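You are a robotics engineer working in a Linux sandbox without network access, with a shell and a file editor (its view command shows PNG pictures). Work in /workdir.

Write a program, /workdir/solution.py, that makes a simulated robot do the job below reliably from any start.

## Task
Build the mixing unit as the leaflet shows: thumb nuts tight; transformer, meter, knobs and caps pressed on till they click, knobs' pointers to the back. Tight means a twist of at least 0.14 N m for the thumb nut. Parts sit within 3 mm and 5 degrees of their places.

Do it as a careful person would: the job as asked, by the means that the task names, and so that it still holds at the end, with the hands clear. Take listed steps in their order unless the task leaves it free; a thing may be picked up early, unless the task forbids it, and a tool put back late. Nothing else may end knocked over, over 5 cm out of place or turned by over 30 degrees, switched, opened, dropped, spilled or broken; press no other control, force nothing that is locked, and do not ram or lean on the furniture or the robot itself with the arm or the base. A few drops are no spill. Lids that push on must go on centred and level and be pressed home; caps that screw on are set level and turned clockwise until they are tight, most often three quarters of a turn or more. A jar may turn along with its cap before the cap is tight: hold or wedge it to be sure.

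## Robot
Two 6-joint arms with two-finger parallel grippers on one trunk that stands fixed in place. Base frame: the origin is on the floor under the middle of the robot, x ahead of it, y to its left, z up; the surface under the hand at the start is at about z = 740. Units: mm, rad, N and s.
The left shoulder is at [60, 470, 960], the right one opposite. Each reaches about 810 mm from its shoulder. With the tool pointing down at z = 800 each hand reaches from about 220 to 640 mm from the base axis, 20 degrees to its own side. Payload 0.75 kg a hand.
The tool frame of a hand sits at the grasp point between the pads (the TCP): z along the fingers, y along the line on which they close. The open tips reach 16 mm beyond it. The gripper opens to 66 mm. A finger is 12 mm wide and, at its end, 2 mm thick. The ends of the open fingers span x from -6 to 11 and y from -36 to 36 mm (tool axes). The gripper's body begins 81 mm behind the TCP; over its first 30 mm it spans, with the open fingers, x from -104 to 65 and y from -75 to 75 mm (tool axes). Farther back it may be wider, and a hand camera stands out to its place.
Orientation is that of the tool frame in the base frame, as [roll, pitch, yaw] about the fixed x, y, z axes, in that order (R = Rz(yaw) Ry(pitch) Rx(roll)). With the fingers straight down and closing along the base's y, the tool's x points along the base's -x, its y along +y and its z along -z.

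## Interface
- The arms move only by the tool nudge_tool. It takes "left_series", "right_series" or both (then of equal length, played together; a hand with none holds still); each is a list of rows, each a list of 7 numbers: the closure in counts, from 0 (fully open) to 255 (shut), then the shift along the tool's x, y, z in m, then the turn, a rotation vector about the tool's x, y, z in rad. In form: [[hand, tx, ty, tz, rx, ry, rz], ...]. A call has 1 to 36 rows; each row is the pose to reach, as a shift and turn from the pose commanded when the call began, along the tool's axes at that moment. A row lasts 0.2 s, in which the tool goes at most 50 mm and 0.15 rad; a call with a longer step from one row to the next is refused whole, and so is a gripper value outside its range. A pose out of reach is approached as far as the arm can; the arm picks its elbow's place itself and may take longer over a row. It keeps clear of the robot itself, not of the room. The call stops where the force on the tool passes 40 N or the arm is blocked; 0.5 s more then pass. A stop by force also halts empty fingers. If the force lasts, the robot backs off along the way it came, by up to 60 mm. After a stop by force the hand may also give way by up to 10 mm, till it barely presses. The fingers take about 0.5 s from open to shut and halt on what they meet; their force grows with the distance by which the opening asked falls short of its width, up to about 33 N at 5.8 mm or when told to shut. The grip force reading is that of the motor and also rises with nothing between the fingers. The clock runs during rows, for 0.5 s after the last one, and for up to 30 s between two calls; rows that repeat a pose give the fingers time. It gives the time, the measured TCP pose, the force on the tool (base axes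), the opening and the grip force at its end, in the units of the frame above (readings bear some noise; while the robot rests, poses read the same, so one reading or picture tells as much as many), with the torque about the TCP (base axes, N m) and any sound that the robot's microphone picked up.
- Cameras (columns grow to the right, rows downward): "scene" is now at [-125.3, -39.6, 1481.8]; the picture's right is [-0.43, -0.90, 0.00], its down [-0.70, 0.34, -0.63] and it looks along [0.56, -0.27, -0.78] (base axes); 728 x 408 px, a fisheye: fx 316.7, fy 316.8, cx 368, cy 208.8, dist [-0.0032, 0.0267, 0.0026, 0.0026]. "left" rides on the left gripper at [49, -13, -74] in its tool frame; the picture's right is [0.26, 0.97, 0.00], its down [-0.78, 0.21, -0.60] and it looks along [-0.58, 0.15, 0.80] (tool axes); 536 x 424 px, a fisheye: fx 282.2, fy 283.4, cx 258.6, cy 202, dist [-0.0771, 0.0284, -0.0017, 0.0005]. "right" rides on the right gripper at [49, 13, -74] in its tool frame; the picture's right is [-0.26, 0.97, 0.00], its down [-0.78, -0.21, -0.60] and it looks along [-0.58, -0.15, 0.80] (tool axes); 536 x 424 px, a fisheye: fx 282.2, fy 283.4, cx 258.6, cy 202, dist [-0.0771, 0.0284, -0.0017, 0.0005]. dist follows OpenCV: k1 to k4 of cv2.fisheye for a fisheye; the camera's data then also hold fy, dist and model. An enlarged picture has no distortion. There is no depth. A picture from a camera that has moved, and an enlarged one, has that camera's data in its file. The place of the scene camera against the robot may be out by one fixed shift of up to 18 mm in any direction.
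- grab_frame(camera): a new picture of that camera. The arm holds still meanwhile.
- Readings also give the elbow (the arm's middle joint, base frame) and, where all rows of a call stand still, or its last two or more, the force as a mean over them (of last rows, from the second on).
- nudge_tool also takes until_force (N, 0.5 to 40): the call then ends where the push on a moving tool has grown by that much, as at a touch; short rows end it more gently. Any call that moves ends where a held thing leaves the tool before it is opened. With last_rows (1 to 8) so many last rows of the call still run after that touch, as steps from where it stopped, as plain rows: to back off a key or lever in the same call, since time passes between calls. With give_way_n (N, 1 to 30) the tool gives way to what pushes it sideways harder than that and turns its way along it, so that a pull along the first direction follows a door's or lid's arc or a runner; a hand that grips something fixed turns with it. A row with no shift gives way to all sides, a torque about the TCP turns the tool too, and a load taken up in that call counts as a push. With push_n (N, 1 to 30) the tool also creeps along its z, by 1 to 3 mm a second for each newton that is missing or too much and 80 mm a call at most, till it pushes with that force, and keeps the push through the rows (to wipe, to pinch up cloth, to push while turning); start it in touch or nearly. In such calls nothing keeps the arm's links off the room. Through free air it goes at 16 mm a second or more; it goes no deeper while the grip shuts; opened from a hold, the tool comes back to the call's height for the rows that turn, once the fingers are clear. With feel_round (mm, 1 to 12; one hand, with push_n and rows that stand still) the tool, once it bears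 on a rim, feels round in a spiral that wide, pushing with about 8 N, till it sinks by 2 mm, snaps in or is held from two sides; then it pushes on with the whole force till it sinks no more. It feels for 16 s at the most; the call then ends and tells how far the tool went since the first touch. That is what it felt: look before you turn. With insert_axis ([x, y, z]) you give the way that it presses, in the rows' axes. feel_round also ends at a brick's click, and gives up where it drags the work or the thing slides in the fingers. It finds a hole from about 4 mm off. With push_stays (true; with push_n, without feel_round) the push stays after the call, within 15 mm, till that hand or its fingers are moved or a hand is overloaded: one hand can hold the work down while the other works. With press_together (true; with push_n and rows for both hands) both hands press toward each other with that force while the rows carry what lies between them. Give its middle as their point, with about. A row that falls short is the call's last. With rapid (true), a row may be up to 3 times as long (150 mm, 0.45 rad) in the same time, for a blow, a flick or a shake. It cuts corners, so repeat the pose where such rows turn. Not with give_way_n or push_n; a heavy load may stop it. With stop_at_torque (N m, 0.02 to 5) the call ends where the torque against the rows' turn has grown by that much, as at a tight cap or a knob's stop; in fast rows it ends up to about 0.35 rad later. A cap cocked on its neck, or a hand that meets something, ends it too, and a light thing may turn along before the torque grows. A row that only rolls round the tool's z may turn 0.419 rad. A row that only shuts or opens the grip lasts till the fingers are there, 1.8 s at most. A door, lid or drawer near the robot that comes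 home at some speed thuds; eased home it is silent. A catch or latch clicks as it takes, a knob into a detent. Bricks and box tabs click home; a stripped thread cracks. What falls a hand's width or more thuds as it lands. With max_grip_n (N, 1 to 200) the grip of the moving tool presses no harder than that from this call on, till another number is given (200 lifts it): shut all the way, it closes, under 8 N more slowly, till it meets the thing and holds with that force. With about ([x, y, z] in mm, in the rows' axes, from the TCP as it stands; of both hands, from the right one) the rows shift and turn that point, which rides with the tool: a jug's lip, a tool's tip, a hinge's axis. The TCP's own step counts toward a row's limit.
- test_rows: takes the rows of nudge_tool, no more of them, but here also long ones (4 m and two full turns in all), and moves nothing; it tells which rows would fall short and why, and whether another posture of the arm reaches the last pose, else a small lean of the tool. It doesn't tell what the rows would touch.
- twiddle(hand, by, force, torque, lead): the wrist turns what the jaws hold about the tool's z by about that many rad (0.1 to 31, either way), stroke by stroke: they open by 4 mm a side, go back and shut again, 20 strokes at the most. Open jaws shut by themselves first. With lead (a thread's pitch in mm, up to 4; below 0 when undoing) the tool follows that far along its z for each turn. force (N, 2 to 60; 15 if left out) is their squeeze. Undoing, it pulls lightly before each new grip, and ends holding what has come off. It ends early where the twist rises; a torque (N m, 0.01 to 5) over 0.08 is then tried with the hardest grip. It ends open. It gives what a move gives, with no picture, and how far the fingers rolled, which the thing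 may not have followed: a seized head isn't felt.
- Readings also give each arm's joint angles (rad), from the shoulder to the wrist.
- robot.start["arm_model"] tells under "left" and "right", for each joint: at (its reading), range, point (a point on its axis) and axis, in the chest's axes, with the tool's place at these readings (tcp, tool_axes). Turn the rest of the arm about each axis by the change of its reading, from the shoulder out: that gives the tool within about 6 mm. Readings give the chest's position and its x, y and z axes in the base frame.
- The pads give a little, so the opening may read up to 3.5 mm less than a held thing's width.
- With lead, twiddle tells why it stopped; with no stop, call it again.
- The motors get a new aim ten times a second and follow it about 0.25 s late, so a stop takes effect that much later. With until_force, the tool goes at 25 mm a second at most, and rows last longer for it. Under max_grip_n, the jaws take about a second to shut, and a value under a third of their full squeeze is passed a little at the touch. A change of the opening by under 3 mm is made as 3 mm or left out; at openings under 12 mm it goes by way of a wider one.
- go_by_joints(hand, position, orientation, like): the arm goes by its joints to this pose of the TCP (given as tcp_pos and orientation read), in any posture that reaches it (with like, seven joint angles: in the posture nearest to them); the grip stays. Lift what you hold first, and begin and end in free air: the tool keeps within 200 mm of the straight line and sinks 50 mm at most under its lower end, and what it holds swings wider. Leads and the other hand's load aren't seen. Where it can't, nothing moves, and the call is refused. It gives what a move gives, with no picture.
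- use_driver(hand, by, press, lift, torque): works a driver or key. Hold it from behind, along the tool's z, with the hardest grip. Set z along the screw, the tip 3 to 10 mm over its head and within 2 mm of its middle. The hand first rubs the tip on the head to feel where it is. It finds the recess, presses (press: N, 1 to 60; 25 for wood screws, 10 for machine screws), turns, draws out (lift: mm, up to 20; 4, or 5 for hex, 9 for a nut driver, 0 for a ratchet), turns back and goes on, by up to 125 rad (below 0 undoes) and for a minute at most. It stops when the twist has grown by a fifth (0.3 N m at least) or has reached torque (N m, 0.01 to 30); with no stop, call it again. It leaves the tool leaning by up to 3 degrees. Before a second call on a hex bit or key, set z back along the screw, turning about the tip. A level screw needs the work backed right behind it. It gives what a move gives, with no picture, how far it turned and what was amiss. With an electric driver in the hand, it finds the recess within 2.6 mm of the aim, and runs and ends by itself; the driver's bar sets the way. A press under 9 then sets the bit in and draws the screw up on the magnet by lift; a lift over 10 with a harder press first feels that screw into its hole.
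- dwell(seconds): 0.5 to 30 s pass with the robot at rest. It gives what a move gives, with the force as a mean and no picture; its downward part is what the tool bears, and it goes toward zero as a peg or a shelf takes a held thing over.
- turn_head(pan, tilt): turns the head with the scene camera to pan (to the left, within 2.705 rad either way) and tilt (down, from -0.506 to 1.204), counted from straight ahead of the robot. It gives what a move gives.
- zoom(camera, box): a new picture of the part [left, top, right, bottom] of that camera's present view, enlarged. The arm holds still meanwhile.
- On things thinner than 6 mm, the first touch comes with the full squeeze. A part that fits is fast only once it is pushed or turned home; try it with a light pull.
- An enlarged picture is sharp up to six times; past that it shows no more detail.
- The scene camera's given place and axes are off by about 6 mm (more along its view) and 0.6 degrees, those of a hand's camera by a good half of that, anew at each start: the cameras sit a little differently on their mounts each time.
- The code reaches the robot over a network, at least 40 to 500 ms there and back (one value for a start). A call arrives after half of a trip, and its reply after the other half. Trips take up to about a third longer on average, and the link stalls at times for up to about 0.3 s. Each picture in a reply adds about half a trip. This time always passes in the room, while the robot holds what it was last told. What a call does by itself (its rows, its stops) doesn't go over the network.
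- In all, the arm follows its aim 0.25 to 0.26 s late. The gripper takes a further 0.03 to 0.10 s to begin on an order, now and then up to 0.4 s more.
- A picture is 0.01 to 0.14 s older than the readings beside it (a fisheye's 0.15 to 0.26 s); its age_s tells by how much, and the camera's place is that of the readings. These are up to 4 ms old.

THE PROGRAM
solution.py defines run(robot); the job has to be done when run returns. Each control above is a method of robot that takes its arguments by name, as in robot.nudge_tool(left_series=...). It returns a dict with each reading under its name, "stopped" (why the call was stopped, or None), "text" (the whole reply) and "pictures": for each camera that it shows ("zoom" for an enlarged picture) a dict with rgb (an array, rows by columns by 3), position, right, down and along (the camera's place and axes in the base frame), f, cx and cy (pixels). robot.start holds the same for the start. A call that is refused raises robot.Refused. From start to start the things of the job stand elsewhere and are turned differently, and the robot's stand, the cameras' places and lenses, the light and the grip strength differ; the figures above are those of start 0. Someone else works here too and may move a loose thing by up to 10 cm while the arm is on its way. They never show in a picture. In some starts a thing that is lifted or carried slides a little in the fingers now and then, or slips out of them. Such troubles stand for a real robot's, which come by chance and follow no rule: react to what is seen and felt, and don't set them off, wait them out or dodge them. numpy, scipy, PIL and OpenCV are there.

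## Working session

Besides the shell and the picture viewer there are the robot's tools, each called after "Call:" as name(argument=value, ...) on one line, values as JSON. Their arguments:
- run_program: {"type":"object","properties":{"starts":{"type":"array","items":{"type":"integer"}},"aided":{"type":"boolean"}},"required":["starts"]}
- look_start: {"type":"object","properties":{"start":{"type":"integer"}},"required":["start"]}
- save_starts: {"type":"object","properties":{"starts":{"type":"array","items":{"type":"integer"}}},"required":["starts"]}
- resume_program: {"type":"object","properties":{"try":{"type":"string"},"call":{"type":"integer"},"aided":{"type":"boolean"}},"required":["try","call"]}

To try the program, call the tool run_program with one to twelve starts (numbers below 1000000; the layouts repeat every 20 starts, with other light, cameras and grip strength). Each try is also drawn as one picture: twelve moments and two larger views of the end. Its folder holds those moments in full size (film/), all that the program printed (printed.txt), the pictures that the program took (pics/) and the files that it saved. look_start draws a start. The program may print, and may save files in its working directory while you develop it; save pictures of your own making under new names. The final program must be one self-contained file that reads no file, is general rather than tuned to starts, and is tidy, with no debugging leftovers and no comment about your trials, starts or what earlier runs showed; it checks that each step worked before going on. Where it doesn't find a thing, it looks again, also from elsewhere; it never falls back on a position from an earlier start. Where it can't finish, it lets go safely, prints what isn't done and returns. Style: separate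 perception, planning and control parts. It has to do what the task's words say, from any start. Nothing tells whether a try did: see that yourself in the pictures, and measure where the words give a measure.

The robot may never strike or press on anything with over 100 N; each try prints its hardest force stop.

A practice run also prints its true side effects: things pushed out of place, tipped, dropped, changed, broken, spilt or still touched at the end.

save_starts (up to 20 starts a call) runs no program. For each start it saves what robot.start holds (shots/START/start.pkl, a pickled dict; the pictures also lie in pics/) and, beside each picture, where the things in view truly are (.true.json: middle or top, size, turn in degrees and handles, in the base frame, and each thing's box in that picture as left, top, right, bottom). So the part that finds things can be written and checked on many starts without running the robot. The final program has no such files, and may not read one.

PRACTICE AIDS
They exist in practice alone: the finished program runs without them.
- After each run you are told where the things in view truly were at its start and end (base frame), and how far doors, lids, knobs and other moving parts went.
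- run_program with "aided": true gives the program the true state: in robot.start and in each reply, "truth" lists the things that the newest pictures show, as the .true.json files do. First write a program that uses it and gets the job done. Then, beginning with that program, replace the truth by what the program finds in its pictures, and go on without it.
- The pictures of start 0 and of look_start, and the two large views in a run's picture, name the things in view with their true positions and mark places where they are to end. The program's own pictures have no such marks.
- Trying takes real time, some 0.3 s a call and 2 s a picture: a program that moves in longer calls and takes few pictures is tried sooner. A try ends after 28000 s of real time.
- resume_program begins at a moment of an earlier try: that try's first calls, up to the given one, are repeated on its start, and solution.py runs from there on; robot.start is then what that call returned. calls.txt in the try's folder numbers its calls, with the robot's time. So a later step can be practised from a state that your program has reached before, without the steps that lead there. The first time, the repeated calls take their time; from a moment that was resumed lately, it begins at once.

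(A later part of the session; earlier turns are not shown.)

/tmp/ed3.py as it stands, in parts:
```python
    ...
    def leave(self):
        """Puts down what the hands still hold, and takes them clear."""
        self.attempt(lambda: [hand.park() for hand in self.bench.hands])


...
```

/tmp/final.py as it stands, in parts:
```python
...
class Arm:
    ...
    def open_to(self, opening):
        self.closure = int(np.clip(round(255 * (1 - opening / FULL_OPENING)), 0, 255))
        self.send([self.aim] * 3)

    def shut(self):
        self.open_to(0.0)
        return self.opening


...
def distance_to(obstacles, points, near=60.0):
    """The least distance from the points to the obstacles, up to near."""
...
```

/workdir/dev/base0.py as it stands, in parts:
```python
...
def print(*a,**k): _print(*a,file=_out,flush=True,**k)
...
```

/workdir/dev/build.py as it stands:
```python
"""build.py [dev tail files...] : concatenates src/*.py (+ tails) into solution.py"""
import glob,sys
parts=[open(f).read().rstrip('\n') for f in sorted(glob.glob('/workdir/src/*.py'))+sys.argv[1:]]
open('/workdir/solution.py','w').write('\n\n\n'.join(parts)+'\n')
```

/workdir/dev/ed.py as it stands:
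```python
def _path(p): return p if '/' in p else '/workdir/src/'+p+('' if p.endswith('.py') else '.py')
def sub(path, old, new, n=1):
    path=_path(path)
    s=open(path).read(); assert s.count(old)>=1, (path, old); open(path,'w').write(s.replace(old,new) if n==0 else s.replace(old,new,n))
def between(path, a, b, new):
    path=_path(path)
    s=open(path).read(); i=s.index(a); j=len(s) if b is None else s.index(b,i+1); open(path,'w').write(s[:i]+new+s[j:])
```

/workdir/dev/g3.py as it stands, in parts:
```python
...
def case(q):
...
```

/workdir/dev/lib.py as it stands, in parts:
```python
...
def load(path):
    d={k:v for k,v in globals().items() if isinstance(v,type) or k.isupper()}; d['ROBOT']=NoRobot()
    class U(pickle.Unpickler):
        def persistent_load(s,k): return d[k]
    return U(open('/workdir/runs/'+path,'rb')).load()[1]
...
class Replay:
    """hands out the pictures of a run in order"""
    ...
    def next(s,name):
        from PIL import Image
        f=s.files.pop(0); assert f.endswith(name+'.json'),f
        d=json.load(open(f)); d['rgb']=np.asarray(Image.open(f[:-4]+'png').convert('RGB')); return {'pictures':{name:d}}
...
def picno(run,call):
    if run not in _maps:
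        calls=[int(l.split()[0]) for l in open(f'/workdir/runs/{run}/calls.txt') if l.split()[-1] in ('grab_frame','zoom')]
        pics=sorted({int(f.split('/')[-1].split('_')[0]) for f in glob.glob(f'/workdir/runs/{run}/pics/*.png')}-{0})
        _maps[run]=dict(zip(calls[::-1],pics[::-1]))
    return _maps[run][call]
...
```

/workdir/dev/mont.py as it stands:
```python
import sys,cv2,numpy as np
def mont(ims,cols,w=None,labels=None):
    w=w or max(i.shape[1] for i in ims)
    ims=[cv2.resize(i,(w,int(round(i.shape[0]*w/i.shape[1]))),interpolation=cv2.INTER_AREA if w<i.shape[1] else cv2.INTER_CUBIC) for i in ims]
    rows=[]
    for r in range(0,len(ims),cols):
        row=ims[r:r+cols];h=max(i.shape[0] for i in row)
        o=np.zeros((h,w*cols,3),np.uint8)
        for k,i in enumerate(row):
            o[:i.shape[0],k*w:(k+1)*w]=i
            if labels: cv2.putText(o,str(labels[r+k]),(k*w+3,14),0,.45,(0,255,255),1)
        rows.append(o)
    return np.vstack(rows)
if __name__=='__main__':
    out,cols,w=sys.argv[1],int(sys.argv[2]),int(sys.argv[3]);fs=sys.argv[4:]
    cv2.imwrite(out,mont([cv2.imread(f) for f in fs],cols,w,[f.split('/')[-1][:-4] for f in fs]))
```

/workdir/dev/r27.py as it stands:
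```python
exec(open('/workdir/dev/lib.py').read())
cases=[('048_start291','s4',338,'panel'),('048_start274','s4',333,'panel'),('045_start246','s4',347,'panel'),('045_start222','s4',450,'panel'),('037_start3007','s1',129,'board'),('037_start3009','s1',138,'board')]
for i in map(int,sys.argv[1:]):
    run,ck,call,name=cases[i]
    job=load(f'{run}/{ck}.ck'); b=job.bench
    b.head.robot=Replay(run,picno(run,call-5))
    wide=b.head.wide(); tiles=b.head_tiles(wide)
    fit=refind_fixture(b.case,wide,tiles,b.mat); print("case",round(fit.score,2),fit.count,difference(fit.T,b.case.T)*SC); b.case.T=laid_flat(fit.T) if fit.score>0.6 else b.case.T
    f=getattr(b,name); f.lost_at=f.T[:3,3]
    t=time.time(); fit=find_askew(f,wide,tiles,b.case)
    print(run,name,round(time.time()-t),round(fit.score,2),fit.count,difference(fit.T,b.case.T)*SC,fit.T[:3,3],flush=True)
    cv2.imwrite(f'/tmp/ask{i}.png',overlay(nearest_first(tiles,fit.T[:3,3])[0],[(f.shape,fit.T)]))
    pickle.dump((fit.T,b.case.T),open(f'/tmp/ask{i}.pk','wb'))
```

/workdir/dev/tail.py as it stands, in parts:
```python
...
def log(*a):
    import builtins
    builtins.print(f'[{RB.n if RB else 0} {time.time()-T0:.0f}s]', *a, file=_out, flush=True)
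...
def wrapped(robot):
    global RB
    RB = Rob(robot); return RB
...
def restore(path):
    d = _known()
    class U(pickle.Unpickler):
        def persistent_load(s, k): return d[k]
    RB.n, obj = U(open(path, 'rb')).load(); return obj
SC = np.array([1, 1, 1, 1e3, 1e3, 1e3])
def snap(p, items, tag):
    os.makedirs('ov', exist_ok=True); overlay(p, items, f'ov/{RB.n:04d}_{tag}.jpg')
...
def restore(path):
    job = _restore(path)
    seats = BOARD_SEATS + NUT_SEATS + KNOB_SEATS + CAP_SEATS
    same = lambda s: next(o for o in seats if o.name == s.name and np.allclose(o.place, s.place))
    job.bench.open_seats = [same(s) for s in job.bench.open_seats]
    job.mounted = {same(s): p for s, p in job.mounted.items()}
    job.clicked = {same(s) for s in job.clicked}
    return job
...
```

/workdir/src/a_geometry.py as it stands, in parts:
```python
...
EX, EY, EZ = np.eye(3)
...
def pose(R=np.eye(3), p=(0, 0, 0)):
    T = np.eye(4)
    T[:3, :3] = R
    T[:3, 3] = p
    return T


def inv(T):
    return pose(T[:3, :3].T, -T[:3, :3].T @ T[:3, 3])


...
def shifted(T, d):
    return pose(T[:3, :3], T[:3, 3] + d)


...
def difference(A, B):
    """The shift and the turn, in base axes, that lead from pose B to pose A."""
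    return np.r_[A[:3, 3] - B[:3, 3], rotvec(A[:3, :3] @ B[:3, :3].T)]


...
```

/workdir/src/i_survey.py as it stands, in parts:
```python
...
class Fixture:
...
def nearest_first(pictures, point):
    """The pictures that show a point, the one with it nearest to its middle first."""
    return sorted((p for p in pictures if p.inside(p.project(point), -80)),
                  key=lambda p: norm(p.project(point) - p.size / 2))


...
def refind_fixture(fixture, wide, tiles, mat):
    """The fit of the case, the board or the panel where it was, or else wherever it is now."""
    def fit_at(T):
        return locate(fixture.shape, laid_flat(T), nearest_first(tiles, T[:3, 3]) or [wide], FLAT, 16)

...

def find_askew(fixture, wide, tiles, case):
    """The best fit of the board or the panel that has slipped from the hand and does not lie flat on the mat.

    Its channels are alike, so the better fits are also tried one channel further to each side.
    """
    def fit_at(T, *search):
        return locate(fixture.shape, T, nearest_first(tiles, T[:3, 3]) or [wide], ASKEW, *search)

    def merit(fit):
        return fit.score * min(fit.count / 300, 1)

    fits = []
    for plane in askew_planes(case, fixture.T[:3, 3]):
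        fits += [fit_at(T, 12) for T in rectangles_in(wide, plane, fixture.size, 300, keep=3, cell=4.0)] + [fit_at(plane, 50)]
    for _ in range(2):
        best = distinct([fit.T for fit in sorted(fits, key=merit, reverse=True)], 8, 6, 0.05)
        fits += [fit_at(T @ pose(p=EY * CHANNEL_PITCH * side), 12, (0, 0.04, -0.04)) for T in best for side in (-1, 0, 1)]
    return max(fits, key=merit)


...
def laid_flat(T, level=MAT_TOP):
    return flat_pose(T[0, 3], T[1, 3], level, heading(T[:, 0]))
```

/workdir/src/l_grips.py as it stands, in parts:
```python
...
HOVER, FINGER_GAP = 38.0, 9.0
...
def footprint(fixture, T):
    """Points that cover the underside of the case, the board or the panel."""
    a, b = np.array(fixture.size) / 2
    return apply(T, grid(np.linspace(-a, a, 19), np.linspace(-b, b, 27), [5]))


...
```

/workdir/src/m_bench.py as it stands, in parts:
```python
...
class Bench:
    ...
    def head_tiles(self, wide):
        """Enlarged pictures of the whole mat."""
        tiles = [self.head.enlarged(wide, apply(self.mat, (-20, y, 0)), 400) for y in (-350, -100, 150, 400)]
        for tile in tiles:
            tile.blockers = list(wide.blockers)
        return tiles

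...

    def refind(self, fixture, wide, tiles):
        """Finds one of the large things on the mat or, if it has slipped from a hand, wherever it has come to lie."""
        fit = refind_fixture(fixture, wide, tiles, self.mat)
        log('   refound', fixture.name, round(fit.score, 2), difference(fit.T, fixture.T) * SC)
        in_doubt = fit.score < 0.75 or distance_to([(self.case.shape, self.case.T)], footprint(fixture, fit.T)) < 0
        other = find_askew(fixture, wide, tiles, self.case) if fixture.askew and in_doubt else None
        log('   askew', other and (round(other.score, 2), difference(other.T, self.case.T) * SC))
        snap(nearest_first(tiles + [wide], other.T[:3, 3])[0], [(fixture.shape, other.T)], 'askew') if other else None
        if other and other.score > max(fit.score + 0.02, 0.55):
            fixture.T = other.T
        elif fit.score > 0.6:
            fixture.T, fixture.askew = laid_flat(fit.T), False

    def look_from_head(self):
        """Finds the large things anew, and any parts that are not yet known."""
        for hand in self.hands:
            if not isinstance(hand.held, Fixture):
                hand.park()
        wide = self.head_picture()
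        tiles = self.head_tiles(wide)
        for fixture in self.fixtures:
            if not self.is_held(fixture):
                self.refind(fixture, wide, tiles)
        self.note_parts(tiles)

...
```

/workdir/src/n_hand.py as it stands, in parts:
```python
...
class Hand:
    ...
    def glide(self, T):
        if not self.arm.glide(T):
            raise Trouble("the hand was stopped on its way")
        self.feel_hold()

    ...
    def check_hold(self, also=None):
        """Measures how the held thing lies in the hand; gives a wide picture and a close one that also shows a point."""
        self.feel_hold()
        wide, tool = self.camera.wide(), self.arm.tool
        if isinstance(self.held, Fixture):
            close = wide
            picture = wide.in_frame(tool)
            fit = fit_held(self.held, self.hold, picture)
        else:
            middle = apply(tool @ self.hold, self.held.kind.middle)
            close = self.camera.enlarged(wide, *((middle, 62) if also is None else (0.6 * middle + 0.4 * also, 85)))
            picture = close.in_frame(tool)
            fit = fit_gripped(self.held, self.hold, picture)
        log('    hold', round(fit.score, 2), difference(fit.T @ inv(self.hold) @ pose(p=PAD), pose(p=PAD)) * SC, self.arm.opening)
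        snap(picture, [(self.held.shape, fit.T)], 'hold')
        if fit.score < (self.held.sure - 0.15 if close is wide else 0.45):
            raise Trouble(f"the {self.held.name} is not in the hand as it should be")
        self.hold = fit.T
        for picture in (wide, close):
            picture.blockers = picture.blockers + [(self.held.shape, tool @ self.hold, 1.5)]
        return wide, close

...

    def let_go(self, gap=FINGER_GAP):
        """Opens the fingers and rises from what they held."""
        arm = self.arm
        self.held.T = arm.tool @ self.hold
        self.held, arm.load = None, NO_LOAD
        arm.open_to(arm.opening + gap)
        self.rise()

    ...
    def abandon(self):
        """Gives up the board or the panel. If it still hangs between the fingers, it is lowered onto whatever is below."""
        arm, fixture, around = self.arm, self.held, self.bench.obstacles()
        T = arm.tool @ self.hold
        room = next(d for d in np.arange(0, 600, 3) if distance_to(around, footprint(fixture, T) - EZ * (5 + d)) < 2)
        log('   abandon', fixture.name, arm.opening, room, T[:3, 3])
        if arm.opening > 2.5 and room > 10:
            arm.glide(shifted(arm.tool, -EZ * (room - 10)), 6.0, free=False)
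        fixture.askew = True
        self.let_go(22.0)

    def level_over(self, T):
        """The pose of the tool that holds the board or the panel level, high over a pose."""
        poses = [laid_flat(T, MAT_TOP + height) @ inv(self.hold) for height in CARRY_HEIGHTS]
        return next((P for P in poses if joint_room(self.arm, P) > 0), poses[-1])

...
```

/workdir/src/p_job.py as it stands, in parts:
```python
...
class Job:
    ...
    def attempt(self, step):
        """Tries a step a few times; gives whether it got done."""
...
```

```bash
cd /workdir; cat > /tmp/ed1.py <<'EOF'
exec(open('/workdir/dev/ed.py').read())
sub('n_hand', 'def let_go(self, gap=FINGER_GAP):', 'def let_go(self, wider=FINGER_GAP):')
sub('n_hand', 'arm.open_to(arm.opening + gap)', 'arm.open_to(arm.opening + wider)')
between('n_hand', '''        room = next(d for d in np.arange(0, 600, 3)''', '''    def level_over''', '''        room = next(d for d in np.arange(0, 600, 3) if distance_to(around, footprint(fixture, T) - EZ * (5 + d)) < 5)
        log('   abandon', fixture.name, arm.opening, room, T[:3, 3])
        if arm.shut() > 2.5 and room > 6:
            arm.glide(shifted(arm.tool, -EZ * (room - 6)), 6.0, free=False)
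        self.hold, fixture.askew = inv(arm.tool) @ shifted(T, -EZ * room), True
        self.let_go(22.0)

''')
between('m_bench', '    def refind(self', '    def look_from_head', '')
sub('m_bench', '''                self.refind(fixture, wide, tiles)
''', '''                fit = refind_fixture(fixture, wide, tiles, self.mat)
                log('   refound', fixture.name, round(fit.score, 2), difference(fit.T, fixture.T) * SC)
                if fixture.askew:
                    fit = find_askew(fixture, wide, tiles, self.case, fit.T)
                    log('   askew', fixture.name, round(fit.score, 2), difference(fit.T, self.case.T) * SC)
                    snap((nearest_first(tiles, fit.T[:3, 3]) or [wide])[0], [(fixture.shape, fit.T)], 'askew')
                if fit.score > (0.5 if fixture.askew else 0.6):
                    fixture.T = fit.T if fixture.askew else laid_flat(fit.T)
''')
between('i_survey', 'def find_askew(', '    def fit_at(T, *search):', '''def find_askew(fixture, wide, tiles, case, flat):
    """The best fit of the board or the panel that has slipped from the hand, given the best pose for it flat on the mat.

    Its channels are alike, so the better fits are also tried one channel further to each side.
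    """
''')
sub('i_survey', '''    fits = []
    for plane in askew_planes''', '''    fits = [fit_at(flat, 6)]
    for plane in askew_planes''')
EOF
python3 /tmp/ed1.py; sed -i 's/f=getattr(b,name); f.lost_at=f.T\[:3,3\]/f=getattr(b,name)/; s/find_askew(f,wide,tiles,b.case)/find_askew(f,wide,tiles,b.case,refind_fixture(f,wide,tiles,b.mat).T)/' dev/r27.py
for r in runs/03[7-9]* runs/04*; do awk -v r=$r '/STEP 3/{f=1} /STEP 5/{f=0} f&&/refound case/{print r, $1; exit}' $r/out.txt 2>/dev/null; done; sed -n 76,149p src/d_vision.py
```

```text
runs/037_start162 [196
runs/037_start166 [150
runs/037_start172 [190
runs/037_start2001 [288
runs/037_start3007 [198
runs/037_start3009 [186
runs/042_start201 [212
runs/042_start203 [261
runs/042_start208 [197
runs/043_start222 [260
runs/045_start251 [213
runs/045_start255 [274
runs/048_start271 [339
    def sample(self, pixels, image=None):
        image = self.tone if image is None else image
        flat = np.asarray(pixels, np.float32).reshape(-1, 2)
        width = 1024
        padded = np.zeros((-(-len(flat) // width) * width, 2), np.float32)
        padded[:len(flat)] = flat
        if not len(flat):
            return np.zeros((*np.shape(pixels)[:-1], 3), np.float32)
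        out = cv2.remap(image, padded.reshape(-1, width, 2), None, cv2.INTER_LINEAR,
                        borderMode=cv2.BORDER_REPLICATE)
        return out.reshape(-1, 3)[:len(flat)].reshape(*np.shape(pixels)[:-1], 3).astype(np.float32)

    def in_frame(self, T):
        """The same picture for work in the frame of a thing that is at T."""
        other = copy.copy(self)
        other.camera = inv(T) @ self.camera
        other.blockers = [(shape, inv(T) @ at, margin) for shape, at, margin in self.blockers]
        return other

    def sees(self, points):
        """Which points are in the frame and not behind one of the picture's blockers."""
        ok = self.inside(self.project(points))
        for shape, T, margin in self.blockers:
            back = inv(T)
            ok[ok] = ~shape.hides(apply(back, points[ok]), apply(back, self.camera[:3, 3]), margin)
        return ok


class Cutout(Picture):
    """The surroundings of a point in a picture, redrawn without distortion at so many pixels a mm."""

    def __init__(self, source, point, width, scale):
        eye, axes = source.camera[:3, 3], source.camera[:3, :3]
        scale = min(scale, 1.6 * source.f[0] / norm(point - eye))
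        n, f = int(width * scale), scale * norm(point - eye)
        camera = pose(turn_onto(axes[:, 2], point - eye) @ axes, eye)
        steps = (np.arange(2 * n) / 2 - 0.25 - n / 2) / f
        pixels = source.project(apply(camera, np.dstack([*np.meshgrid(steps, steps), np.ones((2 * n, 2 * n))])))
        fine = cv2.remap(source.rgb, pixels.astype(np.float32), None, cv2.INTER_LINEAR, borderMode=cv2.BORDER_REPLICATE)
        super().__init__(dict(rgb=cv2.resize(fine, (n, n), interpolation=cv2.INTER_AREA), f=f, cx=n / 2, cy=n / 2), camera)
        self.source, self.scale = source, scale

    def sees(self, points):
        return self.inside(self.project(points)) & self.source.sees(points)


class Outline:
    """The edge points of a shape that one picture should show when the shape is at a pose."""

    def __init__(self, shape, T, picture, most=700):
        eye = apply(inv(T), picture.camera[:3, 3])
        points = shape.edge_points(eye)
        facing = shape.rows[:, 6:9]
        ok = ~facing.any(1) | ((unit(eye - points) * facing).sum(1) > 0.1)
        ok[ok] = picture.sees(apply(T, points[ok]))
        index = np.flatnonzero(ok)
        if len(index) > 2 * most:
            index = index[np.linspace(0, len(index) - 1, 2 * most).astype(int)]
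        self.index = index[~shape.hides(points[index], eye)]
        self.points = points[self.index]
        self.weights = shape.rows[self.index, 10]
        self.picture = picture
        self.pixels = picture.project(apply(T, self.points))
        ahead = picture.project(apply(T, self.points + 0.1 * shape.rows[self.index, 3:6]))
        self.along = unit(ahead - self.pixels)
        self.lengths = shape.step * np.linalg.norm(np.cross(unit(self.points - eye), shape.rows[self.index, 3:6]), axis=1)
        self.normals = self.along[:, ::-1] * (1, -1)

    def find_edges(self, reach, keep=3):
        """Looks across the outline for edges: their offsets in pixels and how sure each is, 0 to 1."""
        s = np.arange(-reach - 3, reach + 4, dtype=float)
        across = self.pixels[:, None] + s[:, None] * self.normals[:, None]
        profile = sum(self.picture.sample(across + k * self.along[:, None]) for k in (-2, 0, 2)) / 3
        slopes = (profile[:, 2:] - profile[:, :-2]) / 2
```

```bash
cd /workdir; cat > dev/r29.py <<'EOF'
exec(open('/workdir/dev/lib.py').read())
cases=[('048_start271',339),('045_start251',213),('045_start255',274),('043_start222',260)]
for i in map(int,sys.argv[1:]):
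    run,call=cases[i]
    job=load(f'{run}/s1.ck'); b=job.bench; b.case.T=load(f'{run}/s2.ck').bench.case.T
    b.head.robot=Replay(run,picno(run,call-4))
    wide=b.head.wide(); tiles=b.head_tiles(wide)
    fit=refind_fixture(b.case,wide,tiles,b.mat); print("case",round(fit.score,2),fit.count,difference(fit.T,b.case.T)*SC); b.case.T=laid_flat(fit.T) if fit.score>0.6 else b.case.T
    f=b.board; f.T=b.case.T@pose(p=(3,4,17))
    t=time.time(); flat=refind_fixture(f,wide,tiles,b.mat); fit=find_askew(f,wide,tiles,b.case,flat.T)
    print(run,round(flat.score,2),round(time.time()-t),round(fit.score,2),fit.count,difference(fit.T,b.case.T)*SC,fit.T[:3,3],flush=True)
EOF
(OMP_NUM_THREADS=1 python3 dev/r29.py 0 1 > /tmp/a1.txt 2>&1 &) ; OMP_NUM_THREADS=1 timeout 560 python3 dev/r29.py 2 3 2>&1 | tail; sleep 10; cat /tmp/a1.txt
```

```text
case 0.8 1920 [-1.04  0.55 -0.02  0.01  0.03  6.49]
045_start255 0.64 74 0.81 2238 [ 0.32 -0.06 10.77  0.37  2.   -3.88] [ 384.32 -151.62  758.77]
case 0.81 1948 [ 0.24 -0.36 -0.04  0.04  0.01 -0.18]
043_start222 0.65 75 0.81 2174 [ 0.67 -0.02 10.44  2.13  1.13  5.08] [ 452.38 -248.84  758.44]
case 0.79 2059 [-0.33 -1.06  0.01  0.02  0.02  1.38]
048_start271 0.63 78 0.78 2230 [-0.18 -0.79 10.83  0.71  0.96 -0.57] [ 406.87 -189.04  758.83]
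case 0.81 1987 [ 0.19 -1.12 -0.01  0.03 -0.   -2.41]
045_start251 0.61 75 0.79 2175 [ 0.39 -0.14 10.96  3.02 -0.13  4.15] [ 408.53 -188.54  758.96]
```

```bash
cd /workdir; sed -i "s/log('    hold', round(fit.score, 2), difference(fit.T @ inv(self.hold) @ pose(p=PAD), pose(p=PAD)) \* SC, self.arm.opening)/log('    hold', round(fit.score, 2), difference(fit.T @ inv(self.hold) @ pose(p=PAD), pose(p=PAD)) * SC, self.arm.opening, self.arm.reading('grasp_force'))/" src/n_hand.py; grep -c grasp_force src/n_hand.py; cat > dev/e23.py <<'EOF'
def run(robot):
    robot = wrapped(robot)
    start = os.getcwd().split('start')[-1]
    job = restore(f'/workdir/runs/048_start{start}/s4.ck')
    print(job.attempt(job.seat_panel))
    job.leave()
    log('END')
EOF
python3 dev/build.py dev/tail.py dev/e23.py; tail -2 runs/048_start274/calls.txt; grep CHECKPOINT runs/048_start274/out.txt | tail -1
```

```text
1
362 868.2 s zoom
363 890.1 s zoom
[312 676s] CHECKPOINT s4 call 312
```

Call:
resume_program(try="048_start274", call=312, aided=true)

```text
start 274: the program ran to its end; ended at 785 s after 67 calls; force stops 0; side effects: none; picture: runs/049_start274/film.png
truly, at the start (base frame, mm): circuit board middle [584.0, 7.0, 771.0], turned -90.0 degrees; mixing unit panel middle [579.0, -598.0, 766.0], turned -90.0 degrees; copper transformer middle [375.0, 67.0, 760.0], turned -24.0 degrees; level meter middle [457.0, -31.0, 760.0], turned 72.0 degrees; gain knob middle [380.0, -609.0, 756.0], turned -126.0 degrees; fader cap middle [452.0, -627.0, 755.0], turned -37.0 degrees; thumb nut middle [328.0, -29.0, 750.0], turned 85.0 degrees; gain knob middle [360.0, -573.0, 756.0], turned 180.0 degrees; fader cap middle [332.0, -512.0, 753.0], turned 106.0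 degrees; thumb nut middle [356.0, 22.0, 754.0], turned -160.0 degrees; gain knob middle [421.0, -523.0, 756.0], turned 24.0 degrees; fader cap middle [432.0, -685.0, 755.0], turned 71.0 degrees; thumb nut middle [448.0, 71.0, 754.0], turned 130.0 degrees; gain knob middle [340.0, -682.0, 756.0], turned 125.0 degrees; fader cap middle [450.0, -732.0, 755.0], turned -5.0 degrees; thumb nut middle [388.0, 141.0, 754.0], turned -90.0 degrees
truly, at the end (base frame, mm): circuit board middle [479.0, -298.0, 783.0], turned -91.0 degrees; mixing unit panel middle [606.0, -570.0, 787.0], turned -110.0 degrees; copper transformer middle [537.0, -273.0, 774.0], turned -60.0 degrees; level meter middle [505.0, -372.0, 779.0], turned -91.0 degrees; gain knob middle [380.0, -609.0, 756.0], turned -126.0 degrees; fader cap middle [452.0, -627.0, 755.0], turned -37.0 degrees; thumb nut middle [328.0, -29.0, 750.0], turned 85.0 degrees; gain knob middle [360.0, -573.0, 756.0], turned 180.0 degrees; fader cap middle [331.0, -512.0, 753.0], turned 106.0 degrees; thumb nut middle [356.0, 22.0, 754.0], turned -160.0 degrees; gain knob middle [421.0, -523.0, 756.0], turned 24.0 degrees; fader cap middle [432.0, -685.0, 755.0], turned 71.0 degrees; thumb nut middle [448.0, 71.0, 754.0], turned 130.0 degrees; gain knob middle [340.0, -682.0, 756.0], turned 125.0 degrees; fader cap middle [450.0, -732.0, 755.0], turned -5.0 degrees; thumb nut middle [388.0, 141.0, 754.0], turned -90.0 degrees
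Trouble: the hand was stopped on its way.
Trouble: the hand was stopped on its way.
Trouble: the panel is out of reach.
Trouble: the panel is out of reach.
Trouble: the panel is out of reach.
Trouble: the panel is out of reach.
False
```

```bash
cd /workdir; grep -v "withheld\|settle\|parts \[" runs/049_start274/out.txt | cut -c1-170 | head -40; ls runs/049_start274/ov | tr '\n' ' '
```

```text
[312 226s] case needs 2 [-1. -0. -0.]
[312 226s] grip 0.3469254901090837 14.164053103316116
[316 229s]     sight panel [0.97] 434 [-0.81  0.08  0.29 -0.42  0.12  0.45]
[318 230s]     at grip [-0.45  0.4   0.28  1.96  4.42  2.04]
[322 235s]     hold 0.9 [ -0.26  -0.69   0.04  48.39 -29.06  84.26] 8.5 27.7
[325 238s]     hold 0.86 [-0.08  0.01  0.09 16.43 -4.13 26.46] 8.9 28.4
[327 240s]     hold 0.86 [-0.06 -0.    0.1   8.96 -0.3  14.82] 8.9 28.2
[328 242s]    >> nudge_tool stopped in row 6 (right hand): the held thing left the tool; the commanded pose is now the measured one
[328 242s] TROUBLE the hand was stopped on its way
[328 242s]    abandon panel 0.0 63 [ 585.07 -484.96  868.83]
[339 249s]    refound case 0.83 [ 0.36 -0.17 -0.01  0.04 -0.03 -1.23]
[339 270s]    refound panel 0.45 [-100.23  202.28  -57.8   -10.53   20.57  115.76]
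[339 315s]    askew panel 0.82 [ 111.71 -256.85   28.48  224.23  -31.25 -245.86]
[339 320s] case needs 2 [-1. -0. -0.]
[339 320s] grip 0.4945790558618201 14.164053103316116
[343 333s]     sight panel [0.93] 443 [ 0.63 -0.62 -0.74 -1.94  0.35 -1.08]
[345 335s]     at grip [-0.82 -0.98  0.31 -1.95  2.11  1.61]
[348 339s]    >> nudge_tool stopped in row 9 (right hand): the held thing left the tool; the commanded pose is now the measured one
[348 339s] TROUBLE the hand was stopped on its way
[348 339s]    abandon panel 0.0 33 [ 602.24 -538.98  858.78]
[359 347s]    refound case 0.83 [ 0.    0.   -0.01  0.04 -0.03  0.04]
[359 368s]    refound panel 0.43 [-117.39  256.3   -77.75  -32.91   18.06  261.61]
[359 415s]    askew panel 0.63 [ 270.88   18.28  179.23 -492.26  459.09 1048.66]
[359 434s] case needs 2 [-1. -0. -0.]
[359 435s] TROUBLE the panel is out of reach
[364 447s]    refound case 0.83 [ 0.01 -0.   -0.01  0.04 -0.03 -0.15]
[364 467s]    refound panel 0.7 [ -40.84  -96.12 -179.23  623.71 -149.7   -55.75]
[364 511s]    askew panel 0.66 [ 559.57  -69.96  -51.94  188.23   15.15 1557.32]
[364 530s] case needs 2 [-1. -0. -0.]
[364 531s] TROUBLE the panel is out of reach
[369 542s]    refound case 0.83 [-0.    0.   -0.01  0.04 -0.03  0.19]
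[369 558s]    refound panel 0.6 [  67.69   52.03   51.94 -115.54 -125.12  -71.56]
[369 606s]    askew panel 0.75 [ 857.61   39.09  -10.87  157.64  358.25 1412.57]
[369 628s] case needs 2 [-1. -0. -0.]
[369 629s] TROUBLE the panel is out of reach
[374 641s]    refound case 0.83 [ 0.    0.   -0.01  0.04 -0.03 -0.08]
[374 663s]    refound panel 0.52 [ -48.06   56.45   10.86  115.72 -340.12   55.24]
[374 713s]    askew panel 0.97 [ 765.3    51.82   15.38  303.28  479.28 1432.36]
[374 734s] case needs 2 [-1. -0. -0.]
[374 735s] TROUBLE the panel is out of reach
0316_sight.jpg 0322_hold.jpg 0325_hold.jpg 0327_hold.jpg 0339_askew.jpg 0343_sight.jpg 0359_askew.jpg 0364_askew.jpg 0369_askew.jpg 0374_askew.jpg 0379_askew.jpg 
```

```bash
cd /workdir/runs/049_start274; python3 /workdir/dev/mont.py /tmp/r85.png 3 560 ov/0322_hold.jpg ov/0327_hold.jpg ov/0339_askew.jpg ov/0343_sight.jpg ov/0359_askew.jpg $(ls pics/*zoom.png | tail -4 | head -1); sed -n 236,294p /workdir/src/c_things.py; grep -h "VARIANT\|RESULT" /workdir/runs/04[67]*/out.txt | cut -c1-200
```

```text
        away = np.abs(bearer.rows[:, :2] - self.place[:2, 3])
        bearer.rows[(away > self.kind.size[:2] / 2 + 4).any(1), 10] *= 0.2
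        s = copy.copy(unit_shape)
        s.step = bearer.step
        s.rows = bearer.rows[(away < 45).all(1) & (bearer.rows[:, 2] > min(self.place[2, 3], ON_PANEL) + 0.3)]
        return s


BOARD_SEATS = [Seat(METER, None, METER_AT, ON_BOARD, BOARD_LEVEL + 9.1),
               Seat(TRANSFORMER, None, TRANSFORMER_AT, ON_BOARD, BOARD_LEVEL + 8.4)]
NUT_SEATS = [Seat(NUT, None, at, ON_PANEL, STUD_TOP) for at in STUDS]
KNOB_SEATS = [Seat(KNOB if colour else MASTER, colour, at, ON_PANEL + 2, BOARD_LEVEL + SHAFT_TOP)
              for colour, at in zip([None, *CHANNELS], POTS[-1:] + POTS)]
CAP_SEATS = [Seat(CAP, colour, (TANG_X[colour], y), ON_PANEL + 3, BOARD_LEVEL + TANG_TOP)
             for colour, y in CHANNELS.items()]

TIP = 17.5
PAD = np.array([3.0, 0.0, TIP])
FULL_OPENING, TAPER = 66.0, 0.099


def finger_point(side, opening, x, z, outward=0.0):
    """A point on or behind the inner face of a finger, in the tool's frame."""
    return np.array([x - 0.75 + 0.0043 * z, side * (opening / 2 + 0.14 + TAPER * (16 - z) + 0.008 * x + outward), z])


def finger_blocks(side, opening):
    """The corners of two convex blocks that enclose a finger."""
    tip = [(9.1, TIP, 0), (-1, TIP, 0), (9.1, TIP, 1.6), (-1, TIP, 1.6)]
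    waist = [(18.3, -30, 0), (-17.6, -30, 0), (18.3, -30, 18.4), (-17.6, -30, 12)]
    root = [(28, -46, 0), (28, -46, 18), (-25, -50, 0), (22, -81, 0), (22, -81, 18), (-25, -81, 0), (-25, -81, 18)]
    return [np.array([finger_point(side, opening, *c) for c in corners]) for corners in (tip + waist, waist + root)]


def fingers_shape(opening):
    s = Shape(1.0)
    for side in (1, -1):
        def at(*place):
            return finger_point(side, opening, *place)
        inward = -side * EY
        s.line(at(9.09, 17.97), at(-1, 17.88), facing=inward)
        s.line(at(-1, 17.88), at(-24.5, -50), facing=inward)
        s.line(at(2.82, 0.1), at(-13.8, -48), facing=inward)
        s.line(at(2.82, 0.1), at(9.9, -36), facing=inward)
        s.line(at(9.09, 17.97), at(18.3, -30), facing=inward, weight=0.3)
        s.line(at(9.09, 17.97, 1.57), at(15.54, -15.6, 13.35), weight=0.5)
    return s


def hand_shape(opening):
    """What the hand hides from its own camera."""
    s = Shape(1.0)
    for side in (1, -1):
        for corners in finger_blocks(side, opening):
            s.block(corners)
    s.box(-45, 0, -130, -72, 130, 150, edges="")
    return s


[356 254s] VARIANT {} shut 8.2 33.2 [-0.1, 0.3, 0.9] z 4.8
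[358 260s] RESULT {} [(0, [22.0, 249.0, 71.0], 7.5)]
[370 275s] VARIANT {'x': -35} shut 7.8 33.2 [1.1, 0.1, 0.1] z 5.0
[378 283s] RESULT {'x': -35} [(0, [24.0, 61.0, 40.0], 7.8), (8, [25.0, 64.0, 44.0], 7.8), (16, [24.0, 73.0, 46.0], 7.8), (28, [24.0, 83.0, 50.0], 7.8)]
[391 294s] VARIANT {'x': -30} shut 8.2 32.5 [-3.7, 2.2, 0.8] z 4.7
[399 301s] RESULT {'x': -30} [(0, [20.0, 56.0, -4.0], 8.2), (8, [20.0, 57.0, -4.0], 8.2), (16, [20.0, 57.0, -3.0], 8.2), (28, [33.0, 85.0, 18.0], 8.5)]
[413 313s] VARIANT {'lean': 0} shut 8.2 33.3 [4.7, -1.9, 1.0] z 3.6
[421 320s] RESULT {'lean': 0} [(0, [25.0, 44.0, 5.0], 8.2), (8, [25.0, 44.0, 5.0], 8.2), (16, [26.0, 44.0, 7.0], 8.2), (28, [26.0, 45.0, 8.0], 8.2)]
[433 332s] VARIANT {'lean': 22} shut 7.8 33.0 [-2.5, 1.9, 2.4] z 5.8
[440 342s] RESULT {'lean': 22} [(0, [47.0, 83.0, 18.0], 8.2), (8, [45.0, 90.0, 19.0], 8.2), (16, [47.0, 229.0, 10.0], 7.5)]
[454 357s] VARIANT {'lean': -10} shut 8.2 32.8 [5.0, -1.0, 4.2] z 5.2
[456 363s] RESULT {'lean': -10} [(0, [4.0, 261.0, 42.0], 8.2)]
[469 381s] VARIANT {'yaw': -8} shut 8.2 32.7 [0.7, -0.9, 2.2] z 4.7
[477 388s] RESULT {'yaw': -8} [(0, [-1.0, -9.0, 38.0], 8.2), (8, [-1.0, -9.0, 39.0], 8.2), (16, [2.0, -13.0, 47.0], 8.2), (28, [17.0, -20.0, 69.0], 8.2)]
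[490 400s] VARIANT {'yaw': -15, 'lean': 22} shut 8.2 33.0 [-1.2, 0.5, 1.5] z 6.1
[499 408s] RESULT {'yaw': -15, 'lean': 22} [(0, [35.0, 26.0, 40.0], 8.5), (8, [39.0, 33.0, 45.0], 8.2), (16, [41.0, 49.0, 48.0], 8.2), (28, [48.0, 85.0, 44.0], 8.2)]
[511 418s] VARIANT {'yaw': 8} shut 7.8 33.0 [-3.2, 0.7, 0.9] z 5.8
[513 423s] RESULT {'yaw': 8} [(0, [19.0, 238.0, 13.0], 7.5)]
[525 438s] VARIANT {'roll': 0} shut 7.1 32.5 [-2.7, 0.9, -0.7] z 4.2
[529 448s] RESULT {'roll': 0} [(0, [82.0, 127.0, -6.0], 7.5), (8, [81.0, 137.0, -9.0], 7.5)]
[541 460s] VARIANT {'roll': 2.5} shut 8.2 32.9 [-0.8, 0.6, 1.2] z 6.1
[557 481s] VARIANT {'sink': 3} shut 8.2 32.4 [-1.7, 1.9, 0.7] z 5.1
[565 494s] RESULT {'sink': 3} [(0, [40.0, 86.0, 24.0], 8.5), (8, [38.0, 92.0, 26.0], 8.5), (16, [35.0, 111.0, 35.0], 8.5), (28, [-26.0, 278.0, 80.0], 7.5)]
[577 507s] VARIANT {'sink': 11} shut 8.2 32.6 [-1.0, 0.9, 4.5] z 4.6
[585 513s] RESULT {'sink': 11} [(0, [37.0, 64.0, 25.0], 8.5), (8, [37.0, 66.0, 26.0], 8.5), (16, [41.0, 73.0, 31.0], 8.5), (28, [35.0, 96.0, 47.0], 8.5)]
[599 525s] VARIANT {'x': 32.5, 'lean': 10} shut 8.2 33.0 [6.3, -3.1, 2.3] z 4.2
[601 528s] RESULT {'x': 32.5, 'lean': 10} [(0, [-13.0, -261.0, -83.0], 8.2)]
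[616 542s] VARIANT {} shut 8.2 33.5 [-4.5, 2.5, 3.0] z 6.1
[357 8s] VARIANT {'lean': 0, 'yaw': -4} shut 8.2 33.1 [-0.2, 0.5, 2.0] [-0.34, 0.06, 0.04] z 3.7
[365 14s] RESULT {'lean': 0, 'yaw': -4} [(0, [-1.0, -5.0, 27.0], 8.2), (16, [-1.0, -5.0, 30.0], 8.2), (28, [1.0, -4.0, 34.0], 8.2), (45, [12.0, -3.0, 49.0], 8.2)]
[378 26s] VARIANT {'lean': 0, 'yaw': -8} shut 7.8 33.1 [1.2, -0.6, 0.2] [-0.38, 0.18, 0.01] z 4.1
[386 32s] RESULT {'lean': 0, 'yaw': -8} [(0, [-30.0, -5.0, 59.0], 7.8), (16, [-26.0, -7.0, 66.0], 7.8), (28, [-9.0, -9.0, 92.0], 8.2), (45, [4.0, -8.0, 109.0], 8.2)]
[400 43s] VARIANT {'lean': 0, 'yaw': -12} shut 7.5 32.7 [-1.6, 1.5, -0.9] [-0.33, 0.03, 0.04] z 4.0
[409 51s] RESULT {'lean': 0, 'yaw': -12} [(0, [-45.0, -0.0, 106.0], 7.8), (16, [-37.0, 3.0, 115.0], 7.8), (28, [-29.0, 17.0, 123.0], 7.8), (45, [-34.0, 48.0, 118.0], 7.8)]
[422 62s] VARIANT {'lean': 5, 'yaw': -7} shut 7.8 33.1 [-0.6, 0.9, 0.8] [-0.37, 0.2, 0.07] z 4.6
[430 69s] RESULT {'lean': 5, 'yaw': -7} [(0, [-23.0, -3.0, 34.0], 7.8), (16, [-22.0, -3.0, 37.0], 7.8), (28, [-17.0, -4.0, 46.0], 7.8), (45, [-10.0, -5.0, 56.0], 8.2)]
[443 79s] VARIANT {'lean': 10, 'yaw': -7} shut 8.2 32.6 [2.4, -0.8, 3.1] [-0.35, 0.25, 0.02] z 5.0
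[451 86s] RESULT {'lean': 10, 'yaw': -7} [(0, [-8.0, -4.0, 35.0], 8.2), (16, [-7.0, -6.0, 40.0], 8.2), (28, [-2.0, -10.0, 49.0], 8.2), (45, [3.0, -12.0, 54.0], 8.2)]
[464 97s] VARIANT {'lean': 10, 'yaw': -12} shut 7.8 33.2 [1.6, 0.2, 1.7] [-0.33, 0.24, 0.05] z 4.5
[473 104s] RESULT {'lean': 10, 'yaw': -12} [(0, [-22.0, -14.0, 79.0], 7.8), (16, [-19.0, -16.0, 85.0], 7.8), (28, [-5.0, -27.0, 109.0], 7.8), (45, [4.0, -31.0, 120.0], 8.2)]
[486 115s] VARIANT {'lean': 20, 'yaw': -9} shut 8.2 32.8 [-2.9, 2.8, 2.3] [-0.32, 0.13, -0.03] z 5.7
[495 122s] RESULT {'lean': 20, 'yaw': -9} [(0, [9.0, -7.0, 17.0], 8.2), (16, [11.0, -10.0, 21.0], 8.2), (28, [19.0, -16.0, 32.0], 8.2), (45, [29.0, -17.0, 42.0], 8.5)]
[507 131s] VARIANT {'lean': 0, 'yaw': -7, 'x': -34.5} shut 8.2 33.2 [-1.6, 1.4, 0.8] [-0.42, 0.14, 0.0] z 4.2
[516 139s] RESULT {'lean': 0, 'yaw': -7, 'x': -34.5} [(0, [-20.0, -5.0, 28.0], 7.8), (16, [-20.0, -6.0, 30.0], 7.8), (28, [-18.0, -6.0, 37.0], 7.8), (45, [-12.0, -8.0, 45.0], 8.2)]
[528 149s] VARIANT {'lean': 0, 'yaw': -7, 'x': -30.5} shut 7.5 32.7 [1.9, -0.3, -0.3] [-0.31, 0.13, 0.05] z 4.0
[536 157s] RESULT {'lean': 0, 'yaw': -7, 'x': -30.5} [(0, [-17.0, 9.0, 69.0], 7.8), (16, [-10.0, 9.0, 79.0], 8.2), (28, [6.0, 10.0, 95.0], 8.2), (45, [8.0, 53.0, 96.0], 8.2)]
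[549 169s] VARIANT {'lean': 10, 'yaw': -8, 'x': -34.5} shut 8.2 32.9 [-1.2, 0.5, 2.2] [-0.35, 0.14, -0.02] z 4.7
[557 178s] RESULT {'lean': 10, 'yaw': -8, 'x': -34.5} [(0, [-3.0, -6.0, 23.0], 8.2), (16, [4.0, -13.0, 39.0], 8.2), (28, [11.0, -14.0, 49.0], 8.2), (45, [41.0, 276.0, 75.0], 7.8)]
[574 190s] VARIANT {'lean': 10, 'yaw': -8, 'x': -30.5} shut 8.2 32.6 [-2.5, 1.0, 0.7] [-0.38, 0.1, -0.01] z 5.1
[583 197s] RESULT {'lean': 10, 'yaw': -8, 'x': -30.5} [(0, [-13.0, -5.0, 49.0], 8.2), (16, [-13.0, -5.0, 51.0], 8.2), (28, [-8.0, -9.0, 58.0], 8.2), (45, [-2.0, -12.0, 69.0], 8.2)]
[597 209s] VARIANT {'lean': -10, 'yaw': -8} shut 7.5 33.1 [7.9, -2.9, 3.8] [-0.28, 0.11, 0.05] z 4.6
[605 215s] RESULT {'lean': -10, 'yaw': -8} [(0, [-35.0, 3.0, 71.0], 7.8), (16, [-26.0, 4.0, 83.0], 8.2), (28, [-24.0, 5.0, 85.0], 8.2), (45, [-18.0, 7.0, 91.0], 8.2)]
[618 225s] VARIANT {'lean': 0} shut 8.2 33.4 [-4.0, 2.3, 0.8] [-0.34, -0.03, -0.01] z 5.5
[620 231s] RESULT {'lean': 0} [(0, [14.0, 303.0, 62.0], 8.2)]
[633 246s] VARIANT {'lean': 5, 'yaw': -7, 'sink': 9} shut 8.2 33.2 [-3.5, 1.6, 2.3] [-0.39, -0.01, 0.0] z 4.5
[641 252s] RESULT {'lean': 5, 'yaw': -7, 'sink': 9} [(0, [-19.0, -4.0, 38.0], 7.8), (16, [-18.0, -5.0, 40.0], 7.8), (28, [-16.0, -5.0, 44.0], 7.8), (45, [-3.0, -6.0, 66.0], 8.2)]
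[654 261s] VARIANT {'lean': 5, 'yaw': -7, 'sink': 3} shut 8.2 33.0 [-1.6, 0.3, 0.7] [-0.39, 0.03, 0.01] z 6.2
[662 268s] RESULT {'lean': 5, 'yaw': -7, 'sink': 3} [(0, [-18.0, -5.0, 43.0], 7.8), (16, [-17.0, -6.0, 44.0], 7.8), (28, [-15.0, -8.0, 47.0], 7.8), (45, [-4.0, -7.0, 65.0], 8.2)]
[676 278s] VARIANT {'lean': 5, 'yaw': -7} shut 8.2 33.3 [-1.8, 0.1, 3.4] [-0.39, -0.12, 0.07] z 4.4
[684 285s] RESULT {'lean': 5, 'yaw': -7} [(0, [-18.0, -4.0, 36.0], 7.8), (16, [-17.0, -5.0, 38.0], 7.8), (28, [-15.0, -7.0, 42.0], 7.8), (45, [-12.0, -6.0, 50.0], 8.2)]
```

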